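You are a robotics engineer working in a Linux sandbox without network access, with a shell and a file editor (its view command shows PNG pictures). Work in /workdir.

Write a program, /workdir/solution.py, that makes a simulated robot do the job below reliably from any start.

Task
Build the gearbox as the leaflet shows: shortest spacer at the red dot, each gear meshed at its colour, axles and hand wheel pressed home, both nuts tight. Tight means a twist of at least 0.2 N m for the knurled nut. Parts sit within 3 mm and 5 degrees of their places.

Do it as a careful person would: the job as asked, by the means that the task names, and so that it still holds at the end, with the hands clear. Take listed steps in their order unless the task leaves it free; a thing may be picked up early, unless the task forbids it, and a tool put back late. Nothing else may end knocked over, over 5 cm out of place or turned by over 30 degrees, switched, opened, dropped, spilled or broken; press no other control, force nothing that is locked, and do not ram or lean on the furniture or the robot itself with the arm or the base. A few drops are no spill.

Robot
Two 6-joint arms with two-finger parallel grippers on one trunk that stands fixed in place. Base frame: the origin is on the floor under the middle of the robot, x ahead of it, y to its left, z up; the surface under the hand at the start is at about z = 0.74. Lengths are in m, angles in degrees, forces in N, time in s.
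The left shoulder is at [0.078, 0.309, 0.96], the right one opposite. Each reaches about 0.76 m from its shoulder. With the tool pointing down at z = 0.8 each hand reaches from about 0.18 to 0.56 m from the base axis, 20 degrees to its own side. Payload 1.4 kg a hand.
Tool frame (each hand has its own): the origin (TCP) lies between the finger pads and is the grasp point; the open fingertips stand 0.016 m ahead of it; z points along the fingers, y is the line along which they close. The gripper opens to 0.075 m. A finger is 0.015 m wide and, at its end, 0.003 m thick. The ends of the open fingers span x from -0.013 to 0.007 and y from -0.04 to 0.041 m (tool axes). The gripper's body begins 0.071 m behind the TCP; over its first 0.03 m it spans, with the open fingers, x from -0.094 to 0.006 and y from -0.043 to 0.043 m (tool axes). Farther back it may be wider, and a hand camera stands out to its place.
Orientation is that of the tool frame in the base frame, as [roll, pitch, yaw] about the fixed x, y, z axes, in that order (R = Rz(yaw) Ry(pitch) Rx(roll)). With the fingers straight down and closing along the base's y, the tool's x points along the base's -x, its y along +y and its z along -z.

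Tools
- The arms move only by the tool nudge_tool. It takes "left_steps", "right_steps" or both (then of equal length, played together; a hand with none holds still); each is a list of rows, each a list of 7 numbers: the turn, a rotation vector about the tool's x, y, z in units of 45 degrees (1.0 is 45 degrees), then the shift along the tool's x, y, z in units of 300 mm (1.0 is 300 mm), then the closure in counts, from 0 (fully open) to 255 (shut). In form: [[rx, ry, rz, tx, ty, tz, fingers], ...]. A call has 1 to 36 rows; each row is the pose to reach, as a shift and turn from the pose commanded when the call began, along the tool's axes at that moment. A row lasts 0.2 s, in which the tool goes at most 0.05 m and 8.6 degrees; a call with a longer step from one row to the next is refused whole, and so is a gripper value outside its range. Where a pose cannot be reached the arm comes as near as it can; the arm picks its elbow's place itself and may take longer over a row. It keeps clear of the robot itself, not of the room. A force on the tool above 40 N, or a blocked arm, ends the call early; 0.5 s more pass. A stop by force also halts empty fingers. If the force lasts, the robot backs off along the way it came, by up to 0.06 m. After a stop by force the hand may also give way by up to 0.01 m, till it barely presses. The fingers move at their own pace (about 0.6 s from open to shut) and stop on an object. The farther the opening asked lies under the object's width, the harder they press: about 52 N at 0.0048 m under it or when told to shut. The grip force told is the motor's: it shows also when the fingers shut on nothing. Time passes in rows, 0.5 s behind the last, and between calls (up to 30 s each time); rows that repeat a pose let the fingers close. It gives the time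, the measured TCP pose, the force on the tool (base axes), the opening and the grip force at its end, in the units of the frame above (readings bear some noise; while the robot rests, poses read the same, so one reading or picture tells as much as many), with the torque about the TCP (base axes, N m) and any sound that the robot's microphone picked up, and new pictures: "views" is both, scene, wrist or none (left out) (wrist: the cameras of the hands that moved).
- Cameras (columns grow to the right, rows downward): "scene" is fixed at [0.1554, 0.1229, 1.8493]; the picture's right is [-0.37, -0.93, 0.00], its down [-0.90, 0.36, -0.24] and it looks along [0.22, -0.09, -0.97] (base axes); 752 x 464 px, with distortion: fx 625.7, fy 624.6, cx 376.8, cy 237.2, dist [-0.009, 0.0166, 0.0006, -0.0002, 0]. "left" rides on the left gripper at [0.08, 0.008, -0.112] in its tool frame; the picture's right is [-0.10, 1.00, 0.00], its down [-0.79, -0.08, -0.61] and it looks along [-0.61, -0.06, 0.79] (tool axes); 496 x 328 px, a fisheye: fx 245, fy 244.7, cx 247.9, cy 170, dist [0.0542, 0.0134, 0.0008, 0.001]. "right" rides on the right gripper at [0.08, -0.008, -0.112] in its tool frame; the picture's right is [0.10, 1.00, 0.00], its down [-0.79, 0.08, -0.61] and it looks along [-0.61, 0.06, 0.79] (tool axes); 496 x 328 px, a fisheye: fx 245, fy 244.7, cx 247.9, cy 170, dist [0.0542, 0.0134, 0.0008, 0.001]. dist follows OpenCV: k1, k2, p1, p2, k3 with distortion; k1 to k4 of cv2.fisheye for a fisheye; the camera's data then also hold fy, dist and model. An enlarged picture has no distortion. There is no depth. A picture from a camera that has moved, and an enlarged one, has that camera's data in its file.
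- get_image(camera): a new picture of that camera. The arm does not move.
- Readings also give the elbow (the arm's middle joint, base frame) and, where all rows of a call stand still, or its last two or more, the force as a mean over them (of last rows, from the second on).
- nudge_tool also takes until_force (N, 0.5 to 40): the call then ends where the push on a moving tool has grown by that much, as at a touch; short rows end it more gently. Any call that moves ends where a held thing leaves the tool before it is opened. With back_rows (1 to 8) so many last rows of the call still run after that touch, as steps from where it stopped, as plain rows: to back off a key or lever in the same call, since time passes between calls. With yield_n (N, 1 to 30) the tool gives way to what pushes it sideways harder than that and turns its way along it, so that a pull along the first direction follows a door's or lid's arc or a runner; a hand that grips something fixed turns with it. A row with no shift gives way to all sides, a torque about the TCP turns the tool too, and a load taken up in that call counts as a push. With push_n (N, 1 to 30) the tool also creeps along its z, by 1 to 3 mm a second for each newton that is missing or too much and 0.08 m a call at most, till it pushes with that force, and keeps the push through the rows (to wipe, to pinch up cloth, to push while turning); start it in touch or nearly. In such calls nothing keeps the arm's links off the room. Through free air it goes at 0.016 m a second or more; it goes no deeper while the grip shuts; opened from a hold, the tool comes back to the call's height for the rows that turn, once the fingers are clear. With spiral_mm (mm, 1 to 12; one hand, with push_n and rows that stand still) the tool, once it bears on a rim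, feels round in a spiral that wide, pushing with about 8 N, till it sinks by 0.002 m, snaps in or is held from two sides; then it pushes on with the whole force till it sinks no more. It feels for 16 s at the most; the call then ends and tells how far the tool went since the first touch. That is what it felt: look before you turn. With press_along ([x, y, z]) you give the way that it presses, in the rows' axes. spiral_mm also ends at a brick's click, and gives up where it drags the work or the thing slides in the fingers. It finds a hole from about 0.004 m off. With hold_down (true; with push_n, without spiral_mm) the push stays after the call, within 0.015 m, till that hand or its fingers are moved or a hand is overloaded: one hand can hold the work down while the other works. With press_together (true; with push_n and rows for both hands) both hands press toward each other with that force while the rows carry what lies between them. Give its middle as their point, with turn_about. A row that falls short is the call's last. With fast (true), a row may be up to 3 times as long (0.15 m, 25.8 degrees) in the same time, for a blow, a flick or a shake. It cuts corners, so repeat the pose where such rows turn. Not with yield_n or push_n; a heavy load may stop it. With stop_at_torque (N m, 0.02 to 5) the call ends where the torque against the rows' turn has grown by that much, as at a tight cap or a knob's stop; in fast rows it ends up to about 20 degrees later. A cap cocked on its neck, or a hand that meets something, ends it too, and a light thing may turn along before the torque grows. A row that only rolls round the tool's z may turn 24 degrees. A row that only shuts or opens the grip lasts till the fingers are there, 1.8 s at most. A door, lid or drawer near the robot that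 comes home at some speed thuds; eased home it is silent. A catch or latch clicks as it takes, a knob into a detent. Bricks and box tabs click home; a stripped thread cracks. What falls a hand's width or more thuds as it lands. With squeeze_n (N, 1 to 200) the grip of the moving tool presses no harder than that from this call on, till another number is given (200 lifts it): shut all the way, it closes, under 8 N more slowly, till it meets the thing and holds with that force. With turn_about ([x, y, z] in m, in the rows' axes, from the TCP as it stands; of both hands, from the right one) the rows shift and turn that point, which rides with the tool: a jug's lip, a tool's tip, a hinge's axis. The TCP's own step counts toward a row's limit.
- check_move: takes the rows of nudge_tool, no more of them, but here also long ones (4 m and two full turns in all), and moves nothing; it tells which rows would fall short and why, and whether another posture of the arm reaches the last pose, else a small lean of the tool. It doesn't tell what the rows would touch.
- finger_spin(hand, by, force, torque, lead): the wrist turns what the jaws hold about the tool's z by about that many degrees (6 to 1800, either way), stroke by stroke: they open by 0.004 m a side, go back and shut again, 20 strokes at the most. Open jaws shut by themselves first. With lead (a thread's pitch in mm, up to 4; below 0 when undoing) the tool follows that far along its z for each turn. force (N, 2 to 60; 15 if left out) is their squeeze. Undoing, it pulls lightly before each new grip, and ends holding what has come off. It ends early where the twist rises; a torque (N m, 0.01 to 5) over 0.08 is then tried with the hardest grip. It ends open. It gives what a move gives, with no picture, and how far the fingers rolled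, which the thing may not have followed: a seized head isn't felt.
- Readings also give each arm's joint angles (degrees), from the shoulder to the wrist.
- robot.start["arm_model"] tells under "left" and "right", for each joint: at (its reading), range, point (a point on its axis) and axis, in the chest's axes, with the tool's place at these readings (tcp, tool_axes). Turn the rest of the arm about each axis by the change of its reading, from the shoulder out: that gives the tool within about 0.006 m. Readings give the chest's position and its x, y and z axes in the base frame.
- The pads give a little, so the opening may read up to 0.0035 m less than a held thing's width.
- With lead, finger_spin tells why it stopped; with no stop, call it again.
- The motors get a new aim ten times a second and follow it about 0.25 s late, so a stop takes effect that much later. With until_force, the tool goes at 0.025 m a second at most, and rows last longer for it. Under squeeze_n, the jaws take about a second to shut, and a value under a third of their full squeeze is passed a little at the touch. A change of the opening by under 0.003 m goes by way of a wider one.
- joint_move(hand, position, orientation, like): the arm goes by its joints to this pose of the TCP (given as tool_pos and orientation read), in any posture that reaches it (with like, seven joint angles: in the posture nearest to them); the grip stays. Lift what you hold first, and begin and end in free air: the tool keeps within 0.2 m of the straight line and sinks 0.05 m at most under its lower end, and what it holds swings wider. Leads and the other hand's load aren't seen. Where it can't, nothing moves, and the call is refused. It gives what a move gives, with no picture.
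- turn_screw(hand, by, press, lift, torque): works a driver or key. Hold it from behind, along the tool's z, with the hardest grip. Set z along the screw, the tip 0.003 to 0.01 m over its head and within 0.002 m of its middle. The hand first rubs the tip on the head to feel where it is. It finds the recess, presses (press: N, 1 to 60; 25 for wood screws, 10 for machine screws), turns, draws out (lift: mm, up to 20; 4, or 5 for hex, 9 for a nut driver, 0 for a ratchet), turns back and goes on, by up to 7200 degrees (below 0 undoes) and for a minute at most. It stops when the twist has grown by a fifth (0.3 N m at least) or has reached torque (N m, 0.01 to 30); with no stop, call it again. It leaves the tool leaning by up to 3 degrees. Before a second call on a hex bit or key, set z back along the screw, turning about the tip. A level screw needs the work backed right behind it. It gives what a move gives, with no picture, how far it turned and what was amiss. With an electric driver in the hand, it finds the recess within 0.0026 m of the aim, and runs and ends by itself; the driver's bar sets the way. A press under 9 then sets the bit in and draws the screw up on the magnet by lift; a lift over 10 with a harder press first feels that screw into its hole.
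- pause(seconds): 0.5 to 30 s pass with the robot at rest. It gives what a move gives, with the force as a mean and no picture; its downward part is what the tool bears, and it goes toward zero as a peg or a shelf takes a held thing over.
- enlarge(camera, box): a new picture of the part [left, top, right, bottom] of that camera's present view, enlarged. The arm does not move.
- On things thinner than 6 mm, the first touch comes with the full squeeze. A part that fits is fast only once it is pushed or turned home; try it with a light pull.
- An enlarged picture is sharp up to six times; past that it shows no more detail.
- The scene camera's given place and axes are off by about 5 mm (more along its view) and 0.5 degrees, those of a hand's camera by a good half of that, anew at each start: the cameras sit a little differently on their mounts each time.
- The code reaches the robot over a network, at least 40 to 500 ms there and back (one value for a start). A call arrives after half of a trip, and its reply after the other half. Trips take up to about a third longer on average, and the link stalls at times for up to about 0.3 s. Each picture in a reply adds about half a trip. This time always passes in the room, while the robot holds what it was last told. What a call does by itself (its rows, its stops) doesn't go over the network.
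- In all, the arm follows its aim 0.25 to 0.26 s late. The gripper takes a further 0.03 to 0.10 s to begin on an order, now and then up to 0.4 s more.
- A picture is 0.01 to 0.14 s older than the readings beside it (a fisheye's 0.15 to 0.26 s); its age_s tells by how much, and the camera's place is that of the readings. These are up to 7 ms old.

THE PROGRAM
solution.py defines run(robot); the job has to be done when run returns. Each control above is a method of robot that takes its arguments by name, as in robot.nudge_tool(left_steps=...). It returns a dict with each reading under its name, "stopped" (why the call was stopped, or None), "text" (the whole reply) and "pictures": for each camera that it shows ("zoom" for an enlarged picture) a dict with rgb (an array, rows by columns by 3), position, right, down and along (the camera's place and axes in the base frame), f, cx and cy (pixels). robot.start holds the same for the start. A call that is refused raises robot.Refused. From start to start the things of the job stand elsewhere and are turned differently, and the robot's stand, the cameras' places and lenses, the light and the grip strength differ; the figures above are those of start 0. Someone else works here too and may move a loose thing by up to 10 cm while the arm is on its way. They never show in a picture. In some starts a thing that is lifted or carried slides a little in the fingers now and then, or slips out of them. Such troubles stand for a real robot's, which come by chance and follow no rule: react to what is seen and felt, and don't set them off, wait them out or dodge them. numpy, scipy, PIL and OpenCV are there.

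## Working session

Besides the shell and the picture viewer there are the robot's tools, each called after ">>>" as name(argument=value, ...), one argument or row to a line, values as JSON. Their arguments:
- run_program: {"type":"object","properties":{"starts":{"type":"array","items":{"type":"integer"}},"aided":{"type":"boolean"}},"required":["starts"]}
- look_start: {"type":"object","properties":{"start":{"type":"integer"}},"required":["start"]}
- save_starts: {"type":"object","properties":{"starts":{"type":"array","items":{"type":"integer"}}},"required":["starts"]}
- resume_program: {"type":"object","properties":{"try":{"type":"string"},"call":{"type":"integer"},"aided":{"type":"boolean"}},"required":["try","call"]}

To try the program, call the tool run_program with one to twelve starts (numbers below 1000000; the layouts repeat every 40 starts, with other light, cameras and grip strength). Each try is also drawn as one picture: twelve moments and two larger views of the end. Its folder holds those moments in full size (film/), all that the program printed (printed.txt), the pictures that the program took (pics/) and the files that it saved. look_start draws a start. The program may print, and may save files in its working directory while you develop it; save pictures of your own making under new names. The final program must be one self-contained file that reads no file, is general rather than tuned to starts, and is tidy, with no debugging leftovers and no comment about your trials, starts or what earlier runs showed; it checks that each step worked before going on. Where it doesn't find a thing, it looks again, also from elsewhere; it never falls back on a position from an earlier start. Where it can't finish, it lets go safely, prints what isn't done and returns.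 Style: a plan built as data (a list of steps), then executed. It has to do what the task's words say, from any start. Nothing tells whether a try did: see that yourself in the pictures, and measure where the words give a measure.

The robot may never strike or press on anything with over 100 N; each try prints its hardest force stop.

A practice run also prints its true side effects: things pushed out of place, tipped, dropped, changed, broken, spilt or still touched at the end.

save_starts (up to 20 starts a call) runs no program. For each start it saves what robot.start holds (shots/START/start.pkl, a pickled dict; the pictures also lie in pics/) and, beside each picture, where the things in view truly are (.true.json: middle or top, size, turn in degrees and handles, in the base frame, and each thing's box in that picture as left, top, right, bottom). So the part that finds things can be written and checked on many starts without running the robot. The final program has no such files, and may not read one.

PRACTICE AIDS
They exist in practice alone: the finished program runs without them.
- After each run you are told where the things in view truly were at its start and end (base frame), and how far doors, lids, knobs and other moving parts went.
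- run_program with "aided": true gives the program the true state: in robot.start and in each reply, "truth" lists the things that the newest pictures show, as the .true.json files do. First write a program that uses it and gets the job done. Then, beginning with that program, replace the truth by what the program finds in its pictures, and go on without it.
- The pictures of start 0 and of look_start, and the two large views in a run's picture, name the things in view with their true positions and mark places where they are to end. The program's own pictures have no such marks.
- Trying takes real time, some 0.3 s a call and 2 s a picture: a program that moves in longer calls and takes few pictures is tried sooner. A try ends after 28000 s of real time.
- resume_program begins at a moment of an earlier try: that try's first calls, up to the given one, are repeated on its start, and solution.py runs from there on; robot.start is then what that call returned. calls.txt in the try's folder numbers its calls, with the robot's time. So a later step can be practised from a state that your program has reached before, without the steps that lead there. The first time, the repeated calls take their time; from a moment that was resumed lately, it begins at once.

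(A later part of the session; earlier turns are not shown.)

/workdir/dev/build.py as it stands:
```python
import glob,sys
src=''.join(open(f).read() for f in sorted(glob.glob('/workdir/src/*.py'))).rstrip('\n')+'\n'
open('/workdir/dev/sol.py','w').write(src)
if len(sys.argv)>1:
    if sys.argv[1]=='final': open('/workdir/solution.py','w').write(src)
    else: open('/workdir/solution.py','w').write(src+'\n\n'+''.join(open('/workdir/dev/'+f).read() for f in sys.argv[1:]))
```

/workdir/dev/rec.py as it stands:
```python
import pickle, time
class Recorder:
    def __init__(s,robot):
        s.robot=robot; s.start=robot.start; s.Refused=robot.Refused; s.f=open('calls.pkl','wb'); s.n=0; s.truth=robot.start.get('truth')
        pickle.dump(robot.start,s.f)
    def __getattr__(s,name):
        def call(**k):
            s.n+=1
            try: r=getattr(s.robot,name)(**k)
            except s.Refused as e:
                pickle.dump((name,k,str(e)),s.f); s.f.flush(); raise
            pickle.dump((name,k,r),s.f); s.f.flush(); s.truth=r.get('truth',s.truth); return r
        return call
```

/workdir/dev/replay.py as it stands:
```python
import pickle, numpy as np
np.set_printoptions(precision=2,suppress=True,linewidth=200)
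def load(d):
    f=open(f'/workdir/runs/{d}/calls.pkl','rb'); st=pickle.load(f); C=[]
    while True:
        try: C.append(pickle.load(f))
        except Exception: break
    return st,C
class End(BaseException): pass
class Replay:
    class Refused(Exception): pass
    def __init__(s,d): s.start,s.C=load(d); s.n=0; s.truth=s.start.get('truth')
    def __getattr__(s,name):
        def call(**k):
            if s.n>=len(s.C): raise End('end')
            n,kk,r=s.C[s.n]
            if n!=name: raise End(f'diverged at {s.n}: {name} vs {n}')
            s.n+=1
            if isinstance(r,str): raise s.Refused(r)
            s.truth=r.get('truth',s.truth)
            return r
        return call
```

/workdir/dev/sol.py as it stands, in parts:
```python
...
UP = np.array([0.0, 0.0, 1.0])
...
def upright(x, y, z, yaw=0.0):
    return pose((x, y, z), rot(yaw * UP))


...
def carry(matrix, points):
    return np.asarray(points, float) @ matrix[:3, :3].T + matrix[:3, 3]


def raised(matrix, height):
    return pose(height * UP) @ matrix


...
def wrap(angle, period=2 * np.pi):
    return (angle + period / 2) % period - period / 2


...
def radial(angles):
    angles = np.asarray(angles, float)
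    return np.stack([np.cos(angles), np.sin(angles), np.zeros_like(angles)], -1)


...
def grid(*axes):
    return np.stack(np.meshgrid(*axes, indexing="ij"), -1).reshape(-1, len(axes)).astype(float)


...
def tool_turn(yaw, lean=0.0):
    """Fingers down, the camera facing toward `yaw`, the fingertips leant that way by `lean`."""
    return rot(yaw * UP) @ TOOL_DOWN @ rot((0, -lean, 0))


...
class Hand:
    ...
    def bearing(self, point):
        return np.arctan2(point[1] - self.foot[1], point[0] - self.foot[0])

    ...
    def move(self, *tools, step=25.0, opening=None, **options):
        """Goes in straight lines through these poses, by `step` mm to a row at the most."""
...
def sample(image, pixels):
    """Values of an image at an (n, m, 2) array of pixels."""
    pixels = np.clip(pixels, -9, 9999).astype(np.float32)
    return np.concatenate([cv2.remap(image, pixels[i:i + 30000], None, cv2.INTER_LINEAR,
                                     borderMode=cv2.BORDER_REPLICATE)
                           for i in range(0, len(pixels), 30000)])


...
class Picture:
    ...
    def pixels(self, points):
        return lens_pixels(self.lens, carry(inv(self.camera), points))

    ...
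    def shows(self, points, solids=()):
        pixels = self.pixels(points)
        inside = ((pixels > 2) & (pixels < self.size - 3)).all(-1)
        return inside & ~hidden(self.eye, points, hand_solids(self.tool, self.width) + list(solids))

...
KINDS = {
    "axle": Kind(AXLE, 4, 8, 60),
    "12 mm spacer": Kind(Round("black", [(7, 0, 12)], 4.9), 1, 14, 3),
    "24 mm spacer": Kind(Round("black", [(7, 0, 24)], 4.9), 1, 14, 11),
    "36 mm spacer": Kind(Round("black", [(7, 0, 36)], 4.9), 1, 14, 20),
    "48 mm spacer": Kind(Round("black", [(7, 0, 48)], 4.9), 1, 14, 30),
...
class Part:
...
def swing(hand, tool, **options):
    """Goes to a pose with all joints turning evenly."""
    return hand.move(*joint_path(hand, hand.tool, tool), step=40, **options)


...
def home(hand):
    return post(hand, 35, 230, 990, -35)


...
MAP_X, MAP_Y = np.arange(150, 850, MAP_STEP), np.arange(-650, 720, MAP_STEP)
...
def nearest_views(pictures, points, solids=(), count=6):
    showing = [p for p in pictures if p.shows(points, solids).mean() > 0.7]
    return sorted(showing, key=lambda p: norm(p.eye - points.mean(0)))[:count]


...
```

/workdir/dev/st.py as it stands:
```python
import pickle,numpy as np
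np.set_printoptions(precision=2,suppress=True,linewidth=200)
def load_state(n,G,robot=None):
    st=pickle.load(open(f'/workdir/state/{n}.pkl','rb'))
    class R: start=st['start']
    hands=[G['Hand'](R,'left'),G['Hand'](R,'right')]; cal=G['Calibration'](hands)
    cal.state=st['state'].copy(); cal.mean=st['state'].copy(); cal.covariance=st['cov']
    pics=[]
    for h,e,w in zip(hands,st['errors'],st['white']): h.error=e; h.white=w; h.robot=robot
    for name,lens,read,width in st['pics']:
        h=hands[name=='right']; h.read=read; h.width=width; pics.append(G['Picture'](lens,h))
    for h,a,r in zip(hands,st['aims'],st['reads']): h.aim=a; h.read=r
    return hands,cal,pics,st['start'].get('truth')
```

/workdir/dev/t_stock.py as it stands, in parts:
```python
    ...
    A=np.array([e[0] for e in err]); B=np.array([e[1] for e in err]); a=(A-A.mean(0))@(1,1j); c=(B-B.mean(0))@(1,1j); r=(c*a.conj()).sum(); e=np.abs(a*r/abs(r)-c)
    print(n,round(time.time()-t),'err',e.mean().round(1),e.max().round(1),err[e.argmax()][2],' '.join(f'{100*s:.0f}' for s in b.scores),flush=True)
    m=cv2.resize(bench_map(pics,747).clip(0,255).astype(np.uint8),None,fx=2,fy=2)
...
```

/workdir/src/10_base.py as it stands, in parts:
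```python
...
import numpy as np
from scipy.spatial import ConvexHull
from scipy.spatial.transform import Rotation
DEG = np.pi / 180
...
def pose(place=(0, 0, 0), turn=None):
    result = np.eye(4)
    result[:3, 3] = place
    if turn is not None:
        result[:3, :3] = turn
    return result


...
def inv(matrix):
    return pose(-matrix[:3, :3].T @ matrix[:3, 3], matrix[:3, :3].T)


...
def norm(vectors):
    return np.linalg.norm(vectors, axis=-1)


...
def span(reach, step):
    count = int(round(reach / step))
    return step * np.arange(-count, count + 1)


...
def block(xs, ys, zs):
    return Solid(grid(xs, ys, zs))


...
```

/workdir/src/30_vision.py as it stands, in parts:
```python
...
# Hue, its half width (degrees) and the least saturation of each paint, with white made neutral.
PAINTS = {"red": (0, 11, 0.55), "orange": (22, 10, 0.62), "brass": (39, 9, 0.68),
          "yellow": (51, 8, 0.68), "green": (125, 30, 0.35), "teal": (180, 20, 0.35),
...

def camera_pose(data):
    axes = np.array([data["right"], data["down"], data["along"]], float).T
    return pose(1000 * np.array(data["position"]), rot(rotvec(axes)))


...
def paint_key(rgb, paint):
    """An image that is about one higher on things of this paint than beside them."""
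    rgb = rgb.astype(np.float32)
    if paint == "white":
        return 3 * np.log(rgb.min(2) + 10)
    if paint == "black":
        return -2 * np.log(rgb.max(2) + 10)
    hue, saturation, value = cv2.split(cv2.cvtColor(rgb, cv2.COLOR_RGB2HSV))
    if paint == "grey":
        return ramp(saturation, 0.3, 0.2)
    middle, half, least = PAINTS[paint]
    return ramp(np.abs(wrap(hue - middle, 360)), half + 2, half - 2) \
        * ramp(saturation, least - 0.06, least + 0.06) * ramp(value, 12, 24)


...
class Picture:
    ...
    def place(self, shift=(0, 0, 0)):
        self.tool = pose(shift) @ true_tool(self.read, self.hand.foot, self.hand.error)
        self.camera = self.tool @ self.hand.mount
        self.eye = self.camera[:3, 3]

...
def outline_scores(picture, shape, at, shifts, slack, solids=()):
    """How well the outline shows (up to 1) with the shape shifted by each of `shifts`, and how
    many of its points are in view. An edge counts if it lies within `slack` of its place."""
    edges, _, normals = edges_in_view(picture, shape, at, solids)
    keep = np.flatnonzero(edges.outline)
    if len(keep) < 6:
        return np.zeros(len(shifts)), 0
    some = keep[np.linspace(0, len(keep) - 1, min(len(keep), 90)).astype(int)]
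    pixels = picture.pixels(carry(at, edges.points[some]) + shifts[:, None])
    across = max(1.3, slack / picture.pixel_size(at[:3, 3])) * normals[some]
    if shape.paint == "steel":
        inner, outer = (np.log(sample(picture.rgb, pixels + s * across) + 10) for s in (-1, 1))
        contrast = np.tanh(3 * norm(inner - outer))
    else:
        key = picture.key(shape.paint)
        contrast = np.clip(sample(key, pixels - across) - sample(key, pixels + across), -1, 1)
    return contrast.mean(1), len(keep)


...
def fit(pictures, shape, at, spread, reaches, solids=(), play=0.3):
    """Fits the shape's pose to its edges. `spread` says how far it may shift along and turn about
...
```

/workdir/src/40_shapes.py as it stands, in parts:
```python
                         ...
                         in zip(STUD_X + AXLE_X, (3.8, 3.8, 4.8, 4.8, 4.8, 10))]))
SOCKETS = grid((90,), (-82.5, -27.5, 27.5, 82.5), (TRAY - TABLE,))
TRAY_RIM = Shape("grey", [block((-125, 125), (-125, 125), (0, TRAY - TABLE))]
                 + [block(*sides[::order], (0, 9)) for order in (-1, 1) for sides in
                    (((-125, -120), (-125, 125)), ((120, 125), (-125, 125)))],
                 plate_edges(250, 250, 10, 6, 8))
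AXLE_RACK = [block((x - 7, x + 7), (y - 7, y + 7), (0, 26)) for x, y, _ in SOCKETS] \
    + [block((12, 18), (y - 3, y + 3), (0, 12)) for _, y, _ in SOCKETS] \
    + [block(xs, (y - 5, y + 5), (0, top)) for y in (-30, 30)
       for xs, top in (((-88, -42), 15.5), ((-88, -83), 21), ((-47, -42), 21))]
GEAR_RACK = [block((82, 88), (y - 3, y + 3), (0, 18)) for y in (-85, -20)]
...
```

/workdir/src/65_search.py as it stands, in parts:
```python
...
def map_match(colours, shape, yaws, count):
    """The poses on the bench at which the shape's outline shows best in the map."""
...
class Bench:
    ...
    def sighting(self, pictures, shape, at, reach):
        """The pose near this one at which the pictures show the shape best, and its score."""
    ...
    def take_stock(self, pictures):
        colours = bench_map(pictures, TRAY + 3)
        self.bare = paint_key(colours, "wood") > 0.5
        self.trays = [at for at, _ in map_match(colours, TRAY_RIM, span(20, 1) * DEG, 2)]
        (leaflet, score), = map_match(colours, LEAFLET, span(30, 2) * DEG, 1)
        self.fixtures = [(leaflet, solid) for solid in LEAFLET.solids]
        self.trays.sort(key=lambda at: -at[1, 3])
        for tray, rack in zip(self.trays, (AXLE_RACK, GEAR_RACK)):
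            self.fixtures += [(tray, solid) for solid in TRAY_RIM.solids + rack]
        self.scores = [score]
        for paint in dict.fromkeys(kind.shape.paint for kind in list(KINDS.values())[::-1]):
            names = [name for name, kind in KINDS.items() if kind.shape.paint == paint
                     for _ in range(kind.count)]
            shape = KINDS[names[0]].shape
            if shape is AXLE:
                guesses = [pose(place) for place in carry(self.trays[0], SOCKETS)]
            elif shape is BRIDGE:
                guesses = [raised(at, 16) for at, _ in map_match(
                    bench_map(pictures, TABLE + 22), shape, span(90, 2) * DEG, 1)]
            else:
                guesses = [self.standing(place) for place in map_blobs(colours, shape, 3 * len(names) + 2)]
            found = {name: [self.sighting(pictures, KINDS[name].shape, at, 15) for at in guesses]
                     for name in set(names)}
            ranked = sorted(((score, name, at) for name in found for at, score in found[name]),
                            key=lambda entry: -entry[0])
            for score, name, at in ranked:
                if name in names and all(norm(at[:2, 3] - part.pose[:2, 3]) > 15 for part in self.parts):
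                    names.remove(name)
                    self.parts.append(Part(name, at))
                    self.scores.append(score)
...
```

View /tmp/b.png

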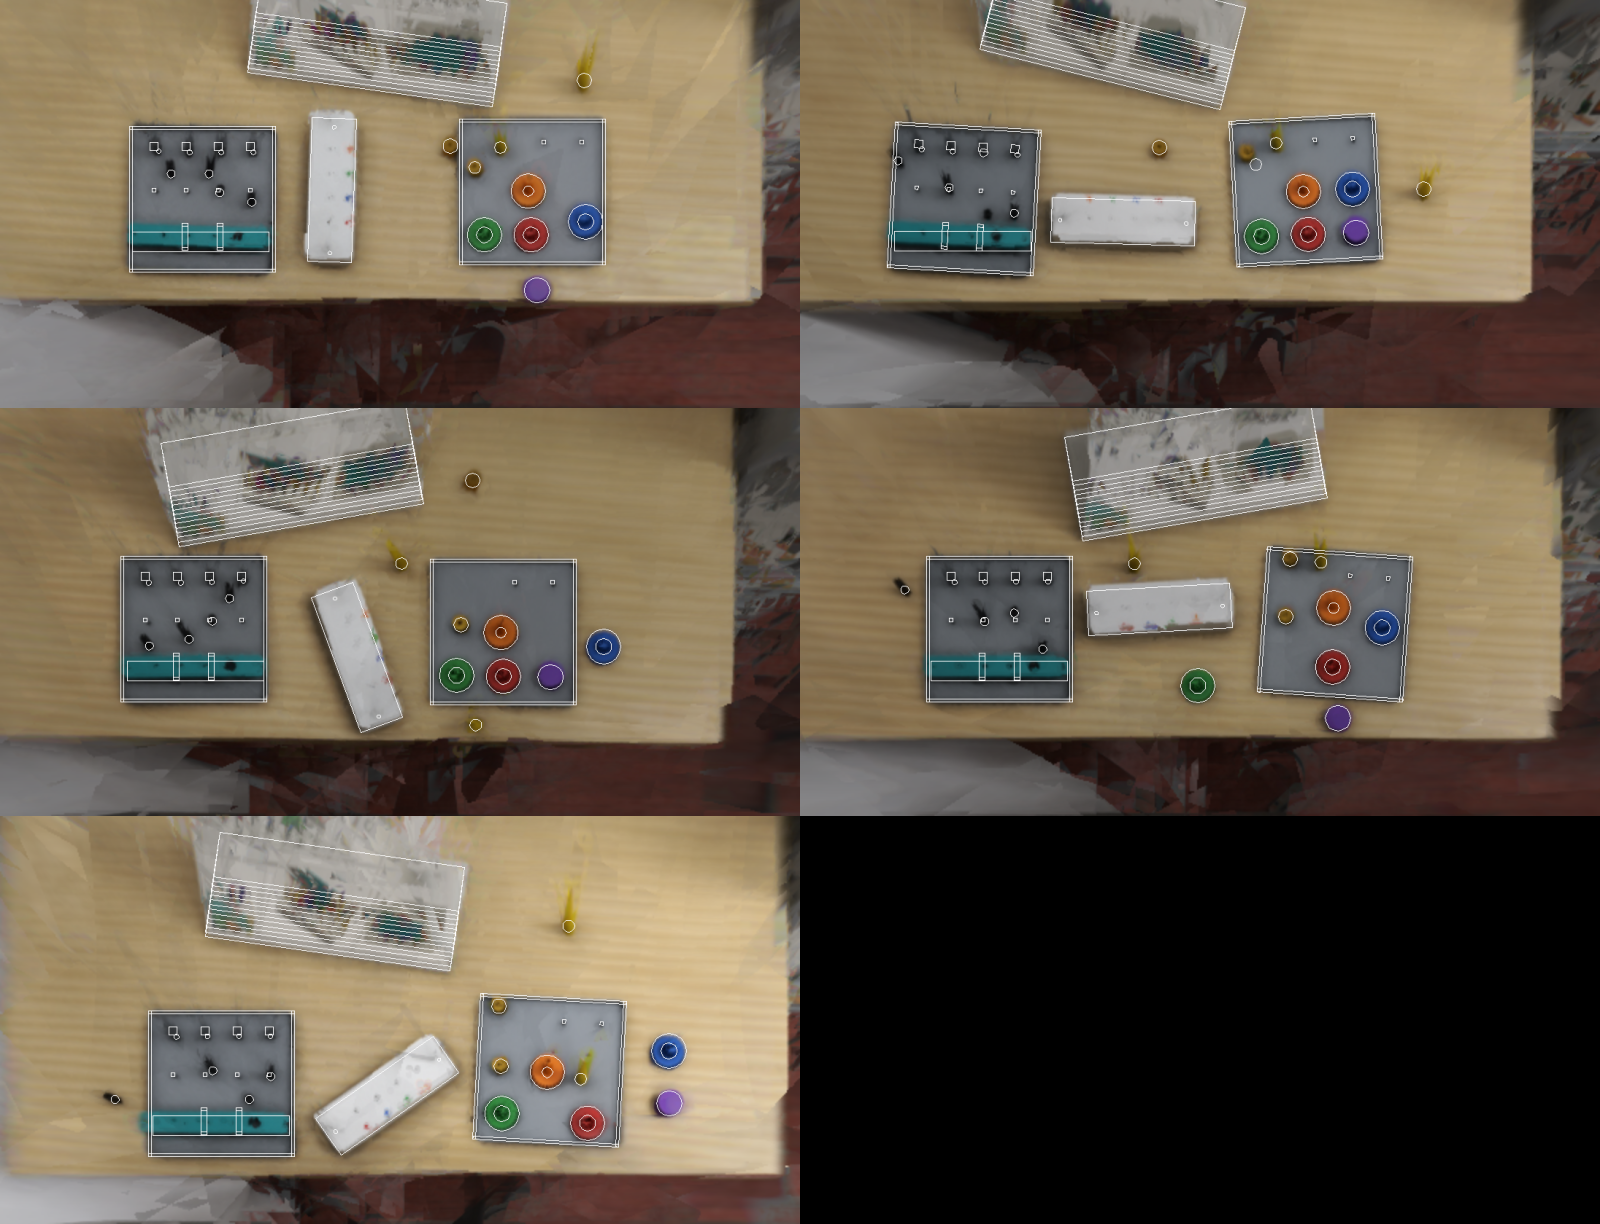

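```bash
cd /workdir; cat > /tmp/v.py <<'E'
import sys,pickle,time; sys.path.insert(0,'/workdir/dev')
from sol import *
import viz
from st import load_state
import matplotlib; matplotlib.use('Agg'); import matplotlib.pyplot as plt
E
python3 /tmp/v.py; cat > /tmp/v.py <<'E'
import sys,pickle,time; sys.path.insert(0,'/workdir/dev')
from sol import *
import viz
from st import load_state
ims=[]; A={}
for n in (0,1,2,3,4,5,6,7,9,10):
    hands,cal,pics,truth=load_state(n,globals())
    trays,fx,parts,bare=pickle.load(open(f'state/b{n}.pkl','rb'))
    parts=[(a,b) for a,b in parts if a!='pillar']
    A0=np.mean([b[:2,3] for a,b in parts if 'gear' in a],0)-1000*np.mean([t['centre'][:2] for t in truth if 'gearbox gear' in t['name']],0)
    parts+=[('pillar',upright(*(1000*np.array(t['centre'][:2])+A0),1000*t['foot_top_z'][0])) for t in truth if 'pillar' in t['name']]
    sol_=[(at,s) for nm,at in parts for s in KINDS[nm].shape.solids]
    D={}
    for nm,at in parts:
        sh=KINDS[nm].shape
        if nm in('axle',): continue
        if nm=='bridge': q=grid((-90,-40,0,40,90),(-8,8),(6,))
        elif 'gear' in nm: q=19*radial(np.arange(8)*.8)+8*UP
        else: q=np.vstack([.3*sh.radius*radial(np.arange(3)*2.1)+z*sh.height*UP for z in (.3,.5,.7,.85)])
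        for p in nearest_views(pics,carry(at,q),[s for s in sol_ if s[0] is not at],6):
            D.setdefault(sh.paint,[]).append(sample(p.rgb,p.pixels(carry(at,q))[None])[0]/p.hand.white)
    w=np.argwhere(cv2.erode(bare.astype(np.uint8),np.ones((31,31)))>0); w=w[::len(w)//300]; q=np.c_[MAP_X[w[:,0]],MAP_Y[w[:,1]],np.full(len(w),740)]
    D['wood']=[sample(p.rgb,p.pixels(q[p.shows(q)])[None])[0]/p.hand.white for p in pics if p.shows(q).any()]
    im=np.zeros((300,360,3),np.uint8); im[::30]=40; im[:,::60]=40
    for k,c in (('wood',(150,150,150)),('orange',(255,60,0)),('brass',(0,160,255)),('yellow',(255,255,0)),('red',(255,0,255))):
        h=cv2.cvtColor(np.vstack(D[k])[None].astype(np.float32),cv2.COLOR_RGB2HSV)[0]
        for a in h: cv2.circle(im,(int(wrap(a[0],360)*6),int(300-a[1]*300)),1,c,-1)
    ims.append(im)
    for k in D: A.setdefault(k,[]).append(np.vstack(D[k]))
for k in A:
    h=cv2.cvtColor(np.vstack(A[k])[None].astype(np.float32),cv2.COLOR_RGB2HSV)[0]
    if k=='red': h[:,0]=wrap(h[:,0],360)
    print(k,*np.percentile(h,(1,10,50,90,99),axis=0).T)
viz.grid(ims,5,'/tmp/a.png')
E
python3 /tmp/v.py
```

```text
purple [263.67 264.38 265.37 268.   269.66] [0.4  0.44 0.55 0.61 0.66] [ 99.15 119.3  148.04 187.81 193.85]
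brass [26.35 36.11 39.72 44.49 48.97] [0.64 0.72 0.78 0.89 0.96] [ 30.29  67.8  116.34 171.52 223.87]
teal [182.77 183.46 184.39 185.13 185.86] [0.52 0.63 0.7  0.73 0.75] [ 42.92  97.7  119.16 140.94 156.92]
orange [15.08 21.92 24.5  26.4  27.52] [0.68 0.76 0.82 0.86 0.97] [ 65.   136.   178.61 212.4  236.59]
green [123.05 125.49 126.97 128.66 129.57] [0.47 0.52 0.58 0.65 0.68] [ 66.96  81.67 108.28 134.84 152.14]
blue [218.09 219.33 220.5  221.83 225.86] [0.39 0.66 0.74 0.78 0.81] [ 80.21 111.31 143.25 181.28 200.94]
red [-0.81  0.61  1.47  2.14  4.93] [0.42 0.6  0.7  0.76 0.82] [ 68.54 106.06 143.96 175.27 194.86]
black [ 12.81  34.76 208.69 253.63 339.09] [0.01 0.03 0.09 0.25 0.56] [ 2.1  10.2  19.23 39.57 92.04]
yellow [42.74 44.22 47.19 51.19 52.92] [0.69 0.78 0.89 0.92 0.95] [ 70.1   95.73 134.36 190.93 237.12]
wood [34.85 37.14 38.93 39.92 47.36] [0.04 0.31 0.36 0.4  0.45] [ 99.04 135.56 166.03 198.1  225.43]Traceback (most recent call last):
  File "/tmp/v.py", line 5, in <module>
    import matplotlib; matplotlib.use('Agg'); import matplotlib.pyplot as plt
    ^^^^^^^^^^^^^^^^^
ModuleNotFoundError: No module named 'matplotlib'
```

View /tmp/a.png

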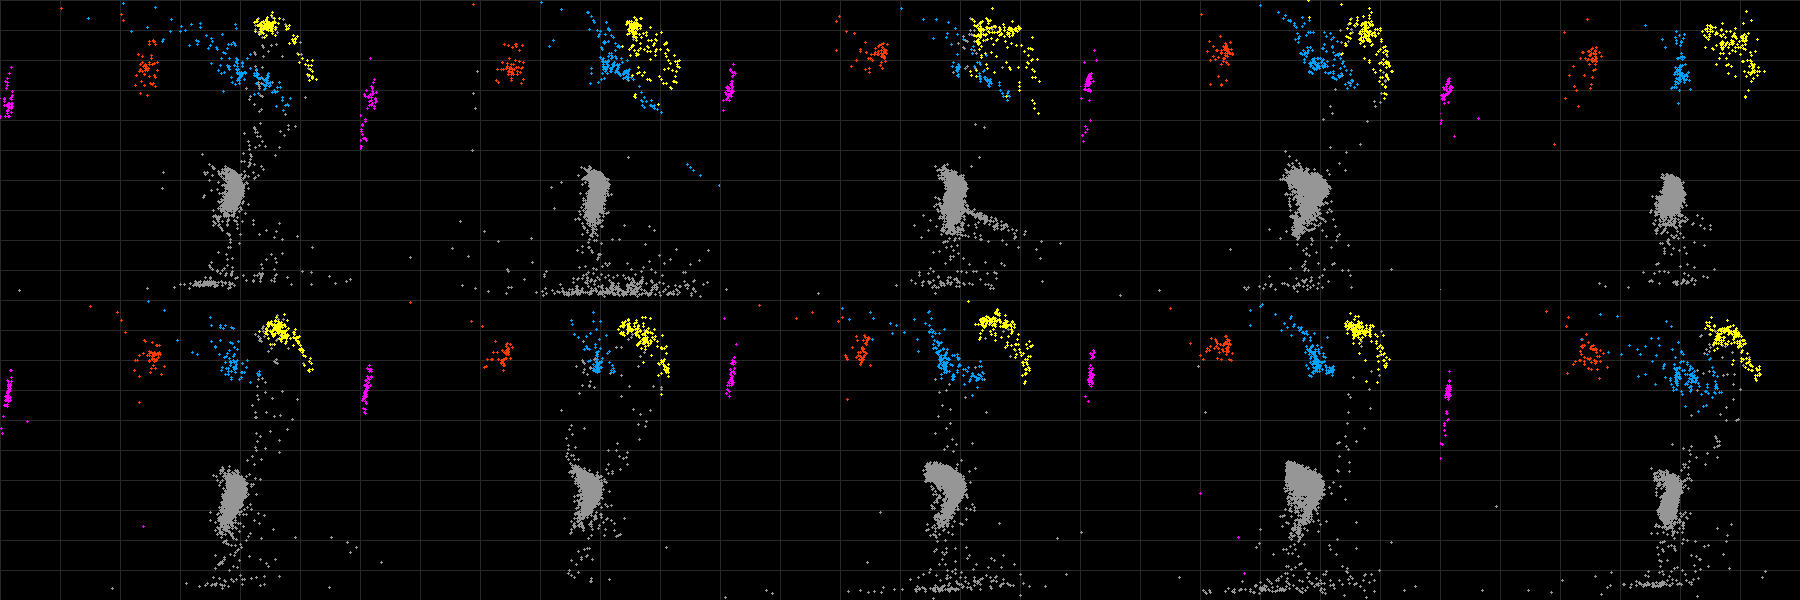

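```bash
cd /workdir; python3 - <<'E'
s=open('src/30_vision.py').read()
a=s.index('PAINTS = {'); b=s.index('def camera_pose')
s=s[:a]+'''PAINTS = {"red": (0, 11, 0.5), "orange": (21, 10, 0.6), "brass": (40, 11, 0.58),
          "yellow": (50, 10, 0.6), "green": (125, 30, 0.3), "teal": (183, 17, 0.35),
          "blue": (221, 19, 0.4), "purple": (275, 30, 0.3), "wood": (40, 10, 0.2)}


'''+s[b:]
s=s.replace('''    return contrast.mean(1), len(keep)
''','''    alike = np.exp(8 * (normals[some] @ normals[some].T - 1)).sum(1)
    return np.average(contrast, 1, alike ** -0.8), len(keep)
''')
s=s.replace('''An edge counts if it lies within `slack` of its place."""''','''An edge counts if it lies within `slack` of its place, and
    the ends of a long thing count nearly as much as its sides."""''')
open('src/30_vision.py','w').write(s)
s=open('src/40_shapes.py').read()
s=s.replace("SOCKETS = grid((90,)","SOCKETS = grid((85,)").replace("block((12, 18), (y - 3","block((7, 13), (y - 3")
s=s.replace("(((-88, -42), 15.5), ((-88, -83), 21), ((-47, -42), 21))","(((-93, -47), 15.5), ((-93, -88), 21), ((-52, -47), 21))")
open('src/40_shapes.py','w').write(s)
s=open('src/65_search.py').read()
a=s.index('            found = {name:')
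s=s[:a]+'''            found = [[self.sighting(pictures, KINDS[name].shape, at, 15) for name in dict.fromkeys(names)]
                     * KINDS[names[0]].count for at in guesses]
            distinct, taken = [], [part.pose for part in self.parts]
            for options in sorted(found, key=lambda options: -max(score for _, score in options)):
                at = max(options, key=lambda option: option[1])[0]
                if all(norm(at[:2, 3] - other[:2, 3]) > 16 for other in taken):
                    taken.append(at)
                    distinct.append(options)
            scores = np.array([[score for _, score in options] for options in distinct])
            for i, j in zip(*linear_sum_assignment(scores, maximize=True)):
                self.parts.append(Part(names[j], distinct[i][j][0]))
                self.scores.append(scores[i, j]); scores[i] = 0
            self.scores.append(-scores.max())


'''
s=s.replace('''        self.trays = [at for at, _ in map_match(colours, TRAY_RIM, span(20, 1) * DEG, 2)]
''','''        self.trays = [fit(sorted(pictures, key=lambda p: norm(p.eye - at[:3, 3]))[:10], TRAY_RIM, at,
                          (9, 9, 0, 0, 0, 0.1), (6, 4, 3)).pose
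                      for at, _ in map_match(colours, TRAY_RIM, span(20, 2) * DEG, 2)]
''')
open('src/65_search.py','w').write(s)
s=open('src/10_base.py').read()
s=s.replace("from scipy.spatial import ConvexHull","from scipy.optimize import linear_sum_assignment\nfrom scipy.spatial import ConvexHull")
open('src/10_base.py','w').write(s)
s=open('dev/t_stock.py').read()
s=s.replace("for s in b.scores),flush","for s in b.scores),np.mean([carry(inv(b.trays[0]),p.pose[:3,3]) for p in b.parts if p.name=='axle'],0)[:2],flush")
open('dev/t_stock.py','w').write(s)
E
python3 dev/build.py
export OMP_NUM_THREADS=1 OPENBLAS_NUM_THREADS=1; python3 dev/t_stock.py /tmp/a.png 0 1 2 3 4 & python3 dev/t_stock.py /tmp/b.png 5 6 7 9 10; wait
```

```text
0 13 err 1.2 2.3 36 mm spacer 77 53 -0 82 79 -55 62 -0 72 71 -9 57 -5 84 -4 51 -7 55 -7 94 88 92 89 -68 61 59 59 57 -0 [80.96 -4.69]
5 13 err 1.3 3.3 axle 77 73 -0 88 69 -56 52 -0 68 58 -0 60 -10 76 -0 75 -5 63 -8 99 98 97 97 -77 61 59 56 56 -0 [79.37 -4.16]
1 13 err 2.5 11.0 bridge 78 44 -0 80 74 -54 51 -0 73 65 -6 57 -7 87 -1 90 -3 59 -12 100 100 100 95 -82 71 62 62 60 -0 [79.85 -5.87]
6 13 err 2.0 3.7 axle 75 94 -0 93 71 -54 44 -0 85 58 -0 63 -7 87 -4 88 -0 68 -11 96 96 91 96 -69 59 55 51 51 -0 [78.75 -5.55]
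2 13 err 1.3 3.6 axle 78 90 -0 80 74 -53 61 -0 76 55 -0 68 -8 88 -3 51 -3 69 -8 95 91 93 88 -72 64 60 59 56 -0 [81.6  -4.53]
7 13 err 1.6 3.3 axle 77 93 -0 94 86 -59 69 -0 85 82 -2 70 -9 86 -5 59 -0 71 -4 100 100 99 91 -94 71 64 58 54 -0 [79.16 -8.44]
3 14 err 1.8 3.4 axle 82 92 -0 90 88 -55 60 -0 92 67 -0 67 -9 62 -0 91 -0 66 -9 98 97 93 89 -86 71 68 68 67 -0 [78.38 -5.05]
9 13 err 1.9 4.9 axle 77 71 -0 91 89 -56 67 -0 73 71 -0 64 -10 67 -2 85 -0 67 -7 100 99 98 97 -79 67 65 60 59 -0 [79.26 -4.76]
10 13 err 1.4 3.2 24 mm spacer 76 60 -0 93 86 -58 52 -0 77 67 -12 71 -5 84 -0 57 -0 67 -11 98 95 97 97 -82 72 67 65 63 -0 [81.03 -6.52]
4 14 err 1.7 3.3 axle 74 78 -0 67 57 -50 60 -0 83 52 -0 53 -4 76 -0 85 -0 58 -8 98 97 97 96 -70 70 67 59 57 -0 [78.73 -4.65]
```

```bash
cd /workdir; python3 - <<'E'
s=open('src/40_shapes.py').read()
s=s.replace("SOCKETS = grid((85,), (-82.5, -27.5, 27.5, 82.5)","SOCKETS = grid((81,), (-87.5, -32.5, 22.5, 77.5)").replace("block((7, 13), (y - 3","block((6, 12), (y - 3")
s=s.replace("for y in (-30, 30)","for y in (-35, 25)").replace("(((-93, -47), 15.5), ((-93, -88), 21), ((-52, -47), 21))","(((-97, -51), 15.5), ((-97, -92), 21), ((-56, -51), 21))")
open('src/40_shapes.py','w').write(s)
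s=open('src/30_vision.py').read()
s=s.replace("return -2 * np.log(rgb.max(2) + 10)","return -1.1 * np.log(rgb.max(2) + 8)")
open('src/30_vision.py','w').write(s)
s=open('src/65_search.py').read()
s=s.replace("            self.scores.append(-scores.max())\n","            self.scores.append(-scores.max())\n            if paint=='black': print(distinct[scores.max(1).argmax()][0][0][:2,3],carry(inv(self.trays[0]),distinct[scores.max(1).argmax()][0][0][:3,3]))\n")
open('src/65_search.py','w').write(s)
E
python3 dev/build.py
cat >> dev/st.py <<'E'
def load_bench(n,G,cal):
    trays,fx,parts,bare=pickle.load(open(f'/workdir/state/b{n}.pkl','rb'))
    b=G['Bench'](cal.base); b.trays=trays; b.fixtures=[(at,G['Solid'](c)) for at,c in fx]; b.parts=[G['Part'](*p) for p in parts]; b.bare=bare
    return b
E
cat > dev/x_touch.py <<'E'
def run(robot):
    robot=Recorder(robot)
    hands,cal,pics,truth=load_state(0,globals(),robot); L,R=hands
    for h,x,y,z,lean in ((L,424,80,760,0),(L,424,80,760,30),(L,380,150,740,0),(L,400,520,740,0),(L,285,322,744,0),(R,424,40,760,10),(R,400,-50,740,0),(R,480,-320,744,0),(R,280,-450,740,0),(R,600,-400,740,25)):
        if h is R and z==760: swing(L,home(L))
        t=pose((x,y,z),tool_turn(h.bearing((x,y)) if z!=760 else -h.side*60*DEG,lean*DEG))@pose((-5.7 if lean else 0,0,-14.5))
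        swing(h,raised(t,130),opening=10); h.move(raised(t,12),opening=10); f0=h.force
        s=h.move(raised(t,-10),step=1,until_force=6)
        print(h.name,x,y,lean,'tip-z',(carry(h.tool,grid((-5.3,5.7),(-5,5),(14.5,)))[:,2].min()-z).round(2),f0,h.force,s)
        if z==760 and lean==0: print(h.reply['text'])
        h.move(raised(t,130))
E
python3 dev/build.py rec.py st.py x_touch.py
export OMP_NUM_THREADS=1 OPENBLAS_NUM_THREADS=1; python3 dev/t_stock.py /tmp/a.png 0 1 2 3 4 & python3 dev/t_stock.py /tmp/b.png 5 6 7 9 10; wait
```

```text
[442.5 310. ] [-64.32 -64.75   4.  ]
5 13 err 1.3 3.3 axle 77 73 -0 88 69 -56 52 -0 68 58 -0 60 -10 76 -0 75 -5 63 -8 91 90 90 89 -64 58 55 55 51 -0 [79.97 -4.03]
[335.  257.5] [-65.82 -64.16   4.  ]
0 13 err 1.0 1.6 axle 77 53 -0 82 79 -55 62 -0 72 71 -9 57 -5 84 -4 51 -7 55 -7 79 85 83 82 -52 61 59 58 57 -0 [81.72 -4.22]
[587.5 405. ] [ 79.47 -30.33   4.  ]
6 14 err 1.7 3.6 axle 75 94 -0 93 71 -54 44 -0 85 58 -0 63 -7 87 -4 88 -0 68 -11 86 81 80 81 -44 56 50 49 48 -0 [79.25 -5.08]
[282.5 265. ] [-67.24 -65.32   4.  ]
1 14 err 2.3 11.2 bridge 78 44 -0 80 74 -54 51 -0 73 65 -6 57 -7 87 -1 90 -3 59 -12 96 96 95 85 -73 73 64 62 62 -0 [80.23 -5.73]
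[407.5 322.5] [-64.11 -66.64   4.  ]
7 13 err 1.5 3.5 axle 77 93 -0 94 86 -59 69 -0 85 82 -2 70 -9 86 -5 59 -0 71 -4 95 92 92 80 -83 71 69 56 53 -0 [79.47 -7.98]
[352.5 287.5] [-65.32 -59.26   4.  ]
2 13 err 1.4 3.1 axle 78 90 -0 80 74 -53 61 -0 76 55 -0 68 -8 88 -3 51 -3 69 -8 79 82 76 70 -59 62 60 57 53 -0 [81.71 -4.44]
[440.  302.5] [-63.43 -60.95   4.  ]
3 12 err 1.6 3.2 axle 82 92 -0 90 88 -55 60 -0 92 67 -0 67 -9 62 -0 91 -0 66 -9 93 92 87 86 -79 71 69 68 67 -0 [78.74 -5.09]
[407.5 320. ] [-63.08 -59.74   4.  ]
9 13 err 1.8 4.5 axle 77 71 -0 91 89 -56 67 -0 73 71 -0 64 -10 67 -2 85 -0 67 -7 91 90 88 85 -67 66 66 59 58 -0 [79.5  -4.75]
[382.5 347.5] [-66.14 -61.34   4.  ]
4 13 err 1.4 2.8 axle 74 78 -0 67 57 -50 60 -0 83 52 -0 53 -4 76 -0 85 -0 58 -8 89 89 89 88 -64 69 65 57 55 -0 [79.55 -4.17]
[322.5 280. ] [-66.96 -63.1    4.  ]
10 13 err 1.3 3.1 axle 76 60 -0 93 86 -58 52 -0 77 67 -12 71 -5 84 -0 57 -0 67 -11 87 88 86 84 -76 72 66 65 64 -0 [81.26 -6.5 ]
```

>>> resume_program(
  try="008_start0",
  call=97,
  aided=true,
)

```text
start 0: the program ran to its end; ended at 259 s after 41 calls; force stops 0; side effects: none; picture: runs/011_start0/film.png
truly, at the start (base frame, m): gearbox base middle [0.424, 0.061, 0.792], turned 174.0 degrees; shortest spacer middle [0.383, 0.295, 0.75], turned 178.0 degrees; red gearbox gear middle [0.346, -0.237, 0.755], turned -90.0 degrees; short spacer middle [0.314, 0.5, 0.752], turned 44.0 degrees; blue gearbox gear middle [0.377, -0.406, 0.751], turned 102.0 degrees; long spacer middle [0.41, 0.215, 0.762], turned -141.0 degrees; green gearbox gear middle [0.346, -0.157, 0.755], turned -90.0 degrees; longest spacer middle [0.454, 0.383, 0.768], turned 7.0 degrees; orange gearbox gear middle [0.421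, -0.232, 0.761], turned -90.0 degrees; gearbox pillar middle [0.62, -0.204, 0.771], turned 31.0 degrees; gearbox pillar middle [0.565, -0.028, 0.771], turned -160.0 degrees; gearbox bridge middle [0.329, 0.322, 0.759], turned -92.0 degrees; steel axle middle [0.487, 0.396, 0.788], turned -92.0 degrees; steel axle middle [0.485, 0.342, 0.788], turned -92.0 degrees; steel axle middle [0.483, 0.287, 0.788], turned -92.0 degrees; steel axle middle [0.481, 0.232, 0.788], turned -92.0 degrees
truly, at the end (base frame, m): gearbox base middle [0.424, 0.061, 0.792], turned 174.0 degrees; shortest spacer middle [0.383, 0.295, 0.75], turned 178.0 degrees; red gearbox gear middle [0.346, -0.237, 0.755], turned -90.0 degrees; short spacer middle [0.314, 0.5, 0.752], turned 44.0 degrees; blue gearbox gear middle [0.377, -0.406, 0.751], turned 102.0 degrees; long spacer middle [0.409, 0.215, 0.762], turned -141.0 degrees; green gearbox gear middle [0.346, -0.157, 0.755], turned -90.0 degrees; longest spacer middle [0.454, 0.383, 0.768], turned 7.0 degrees; orange gearbox gear middle [0.421, -0.232, 0.761], turned -90.0 degrees; gearbox pillar middle [0.62, -0.204, 0.771], turned 31.0 degrees; gearbox pillar middle [0.565, -0.028, 0.771], turned -160.0 degrees; gearbox bridge middle [0.329, 0.322, 0.759], turned -92.0 degrees; steel axle middle [0.487, 0.396, 0.788], turned -92.0 degrees; steel axle middle [0.485, 0.342, 0.788], turned -92.0 degrees; steel axle middle [0.483, 0.287, 0.788], turned -92.0 degrees; steel axle middle [0.481, 0.232, 0.788], turned -92.0 degrees
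ight_moment: [-0.05, 0.0, -0.02]
right_grip_width: 0.075
right_grasp_force: 0.1
right_joint angles: [-31.4, -1.1, 0.0, 102.6, 76.9, 87.5, -32.2]
right_elbow: [0.073, -0.308, 1.2239]
left joints allow a turn about the tool's z of: [90.0, -150.0]
chest position: [0.0, 0.0002, 0.96]
chest axes: [[1.0, 0.0, 0.0], [0.0, 1.0, 0.0], [0.0, 0.0, 1.0]]
stopped in row 17 (left hand): the force on the tool changed by as much as was asked; the commanded pose now lies on the row's line, as far along as the tool got
left 424 80 30 tip-z 0.0 [ 0.5 -0.1  1.1] [ 0.  -0.4  1.8] stopped in row 16 (left hand): the force on the tool changed by as much as was asked; the commanded pose now lies on the row's line, as far along as the tool got
left 380 150 0 tip-z -1.83 [0.2 1.5 0.6] [ 2.6 -1.3  1.8] stopped in row 18 (left hand): the force on the tool changed by as much as was asked; the commanded pose now lies on the row's line, as far along as the tool got
left 400 520 0 tip-z -1.21 [-0.3 -0.4  2. ] [0.  0.  1.2] stopped in row 22 (left hand): the force on the tool changed by as much as was asked; the commanded pose now lies on the row's line, as far along as the tool got
left 285 322 0 tip-z 6.02 [ 1.  -0.1  2. ] [ 3.  -0.3  1.7] stopped in row 9 (left hand): the force on the tool changed by as much as was asked; the commanded pose now lies on the row's line, as far along as the tool got
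right 424 40 10 tip-z 0.23 [1.5 2.1 0.3] [2.1 3.  2.4] stopped in row 17 (right hand): the force on the tool changed by as much as was asked; the commanded pose now lies on the row's line, as far along as the tool got
right 400 -50 0 tip-z -2.08 [0.5 0.7 0.1] [ 0.9 -0.2 -0.4] stopped in row 18 (right hand): the force on the tool changed by as much as was asked; the commanded pose now lies on the row's line, as far along as the tool got
right 480 -320 0 tip-z -0.93 [0.3 0.  1.2] [-0.3 -0.9  2.2] stopped in row 19 (right hand): the force on the tool changed by as much as was asked; the commanded pose now lies on the row's line, as far along as the tool got
right 280 -450 0 tip-z -0.19 [-0.9 -0.7  1.5] [1.  0.1 2.1] stopped in row 17 (right hand): the force on the tool changed by as much as was asked; the commanded pose now lies on the row's line, as far along as the tool got
right 600 -400 25 tip-z 9.72 [ 0.5 -0.9  1.1] [-0.3  0.2  0. ] stopped in row 5 (right hand): the force on the tool changed by as much as was asked; the commanded pose now lies on the row's line, as far along as the tool got
```

```bash
cd /workdir; head -22 runs/011_start0/printed.txt | cut -c1-200; python3 - <<'E'
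import sys; sys.path.insert(0,'/workdir/dev')
from replay import *
import glob
for d in ('002_start0','003_start0','004_start0','005_start9','006_start0','007_start0'):
    try: st,C=load(d)
    except Exception as e: continue
    for nm in ('check_move','joint_move','pause'):
        for n,k,r in C:
            if n==nm and not isinstance(r,str): print(d,n,str(k)[:150],'\n',r['text'][-350:],[x for x in r if 'mean' in x]); break
E
```

```text
left 424 80 0 tip-z 0.25 [ 2.1 -1.3  0.8] [ 2.7 -2.4  1.3] stopped in row 17 (left hand): the force on the tool changed by as much as was asked; the commanded pose now lies on the row's line, as far a
time: 162.8
left_tool_pos: [0.4221, 0.0887, 0.779]
left_orientation: [-177.1, -2.2, 122.1]
left_ft_force: [2.7, -2.4, 1.3]
left_moment: [0.02, 0.02, -0.04]
left_grip_width: 0.0091
left_grasp_force: 0.0
left_joint angles: [32.2, 55.5, 0.0, 69.6, 58.1, 88.3, -25.7]
left_elbow: [0.261, 0.1729, 1.1093]
right_tool_pos: [0.2537, -0.437, 0.9918]
right_orientation: [178.7, 2.7, -179.2]
right_ft_force: [-0.2, 0.6, -0.2]
right_moment: [-0.05, 0.0, -0.02]
right_grip_width: 0.075
right_grasp_force: 0.1
right_joint angles: [-31.4, -1.1, 0.0, 102.6, 76.9, 87.5, -32.2]
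right_elbow: [0.073, -0.308, 1.2239]
left joints allow a turn about the tool's z of: [90.0, -150.0]
chest position: [0.0, 0.0002, 0.96]
chest axes: [[1.0, 0.0, 0.0], [0.0, 1.0, 0.0], [0.0, 0.0, 1.0]]
stopped in row 17 (left hand): the force on the tool changed by as much as was asked; the commanded pose now lies on the row's line, as far along as the tool got
```

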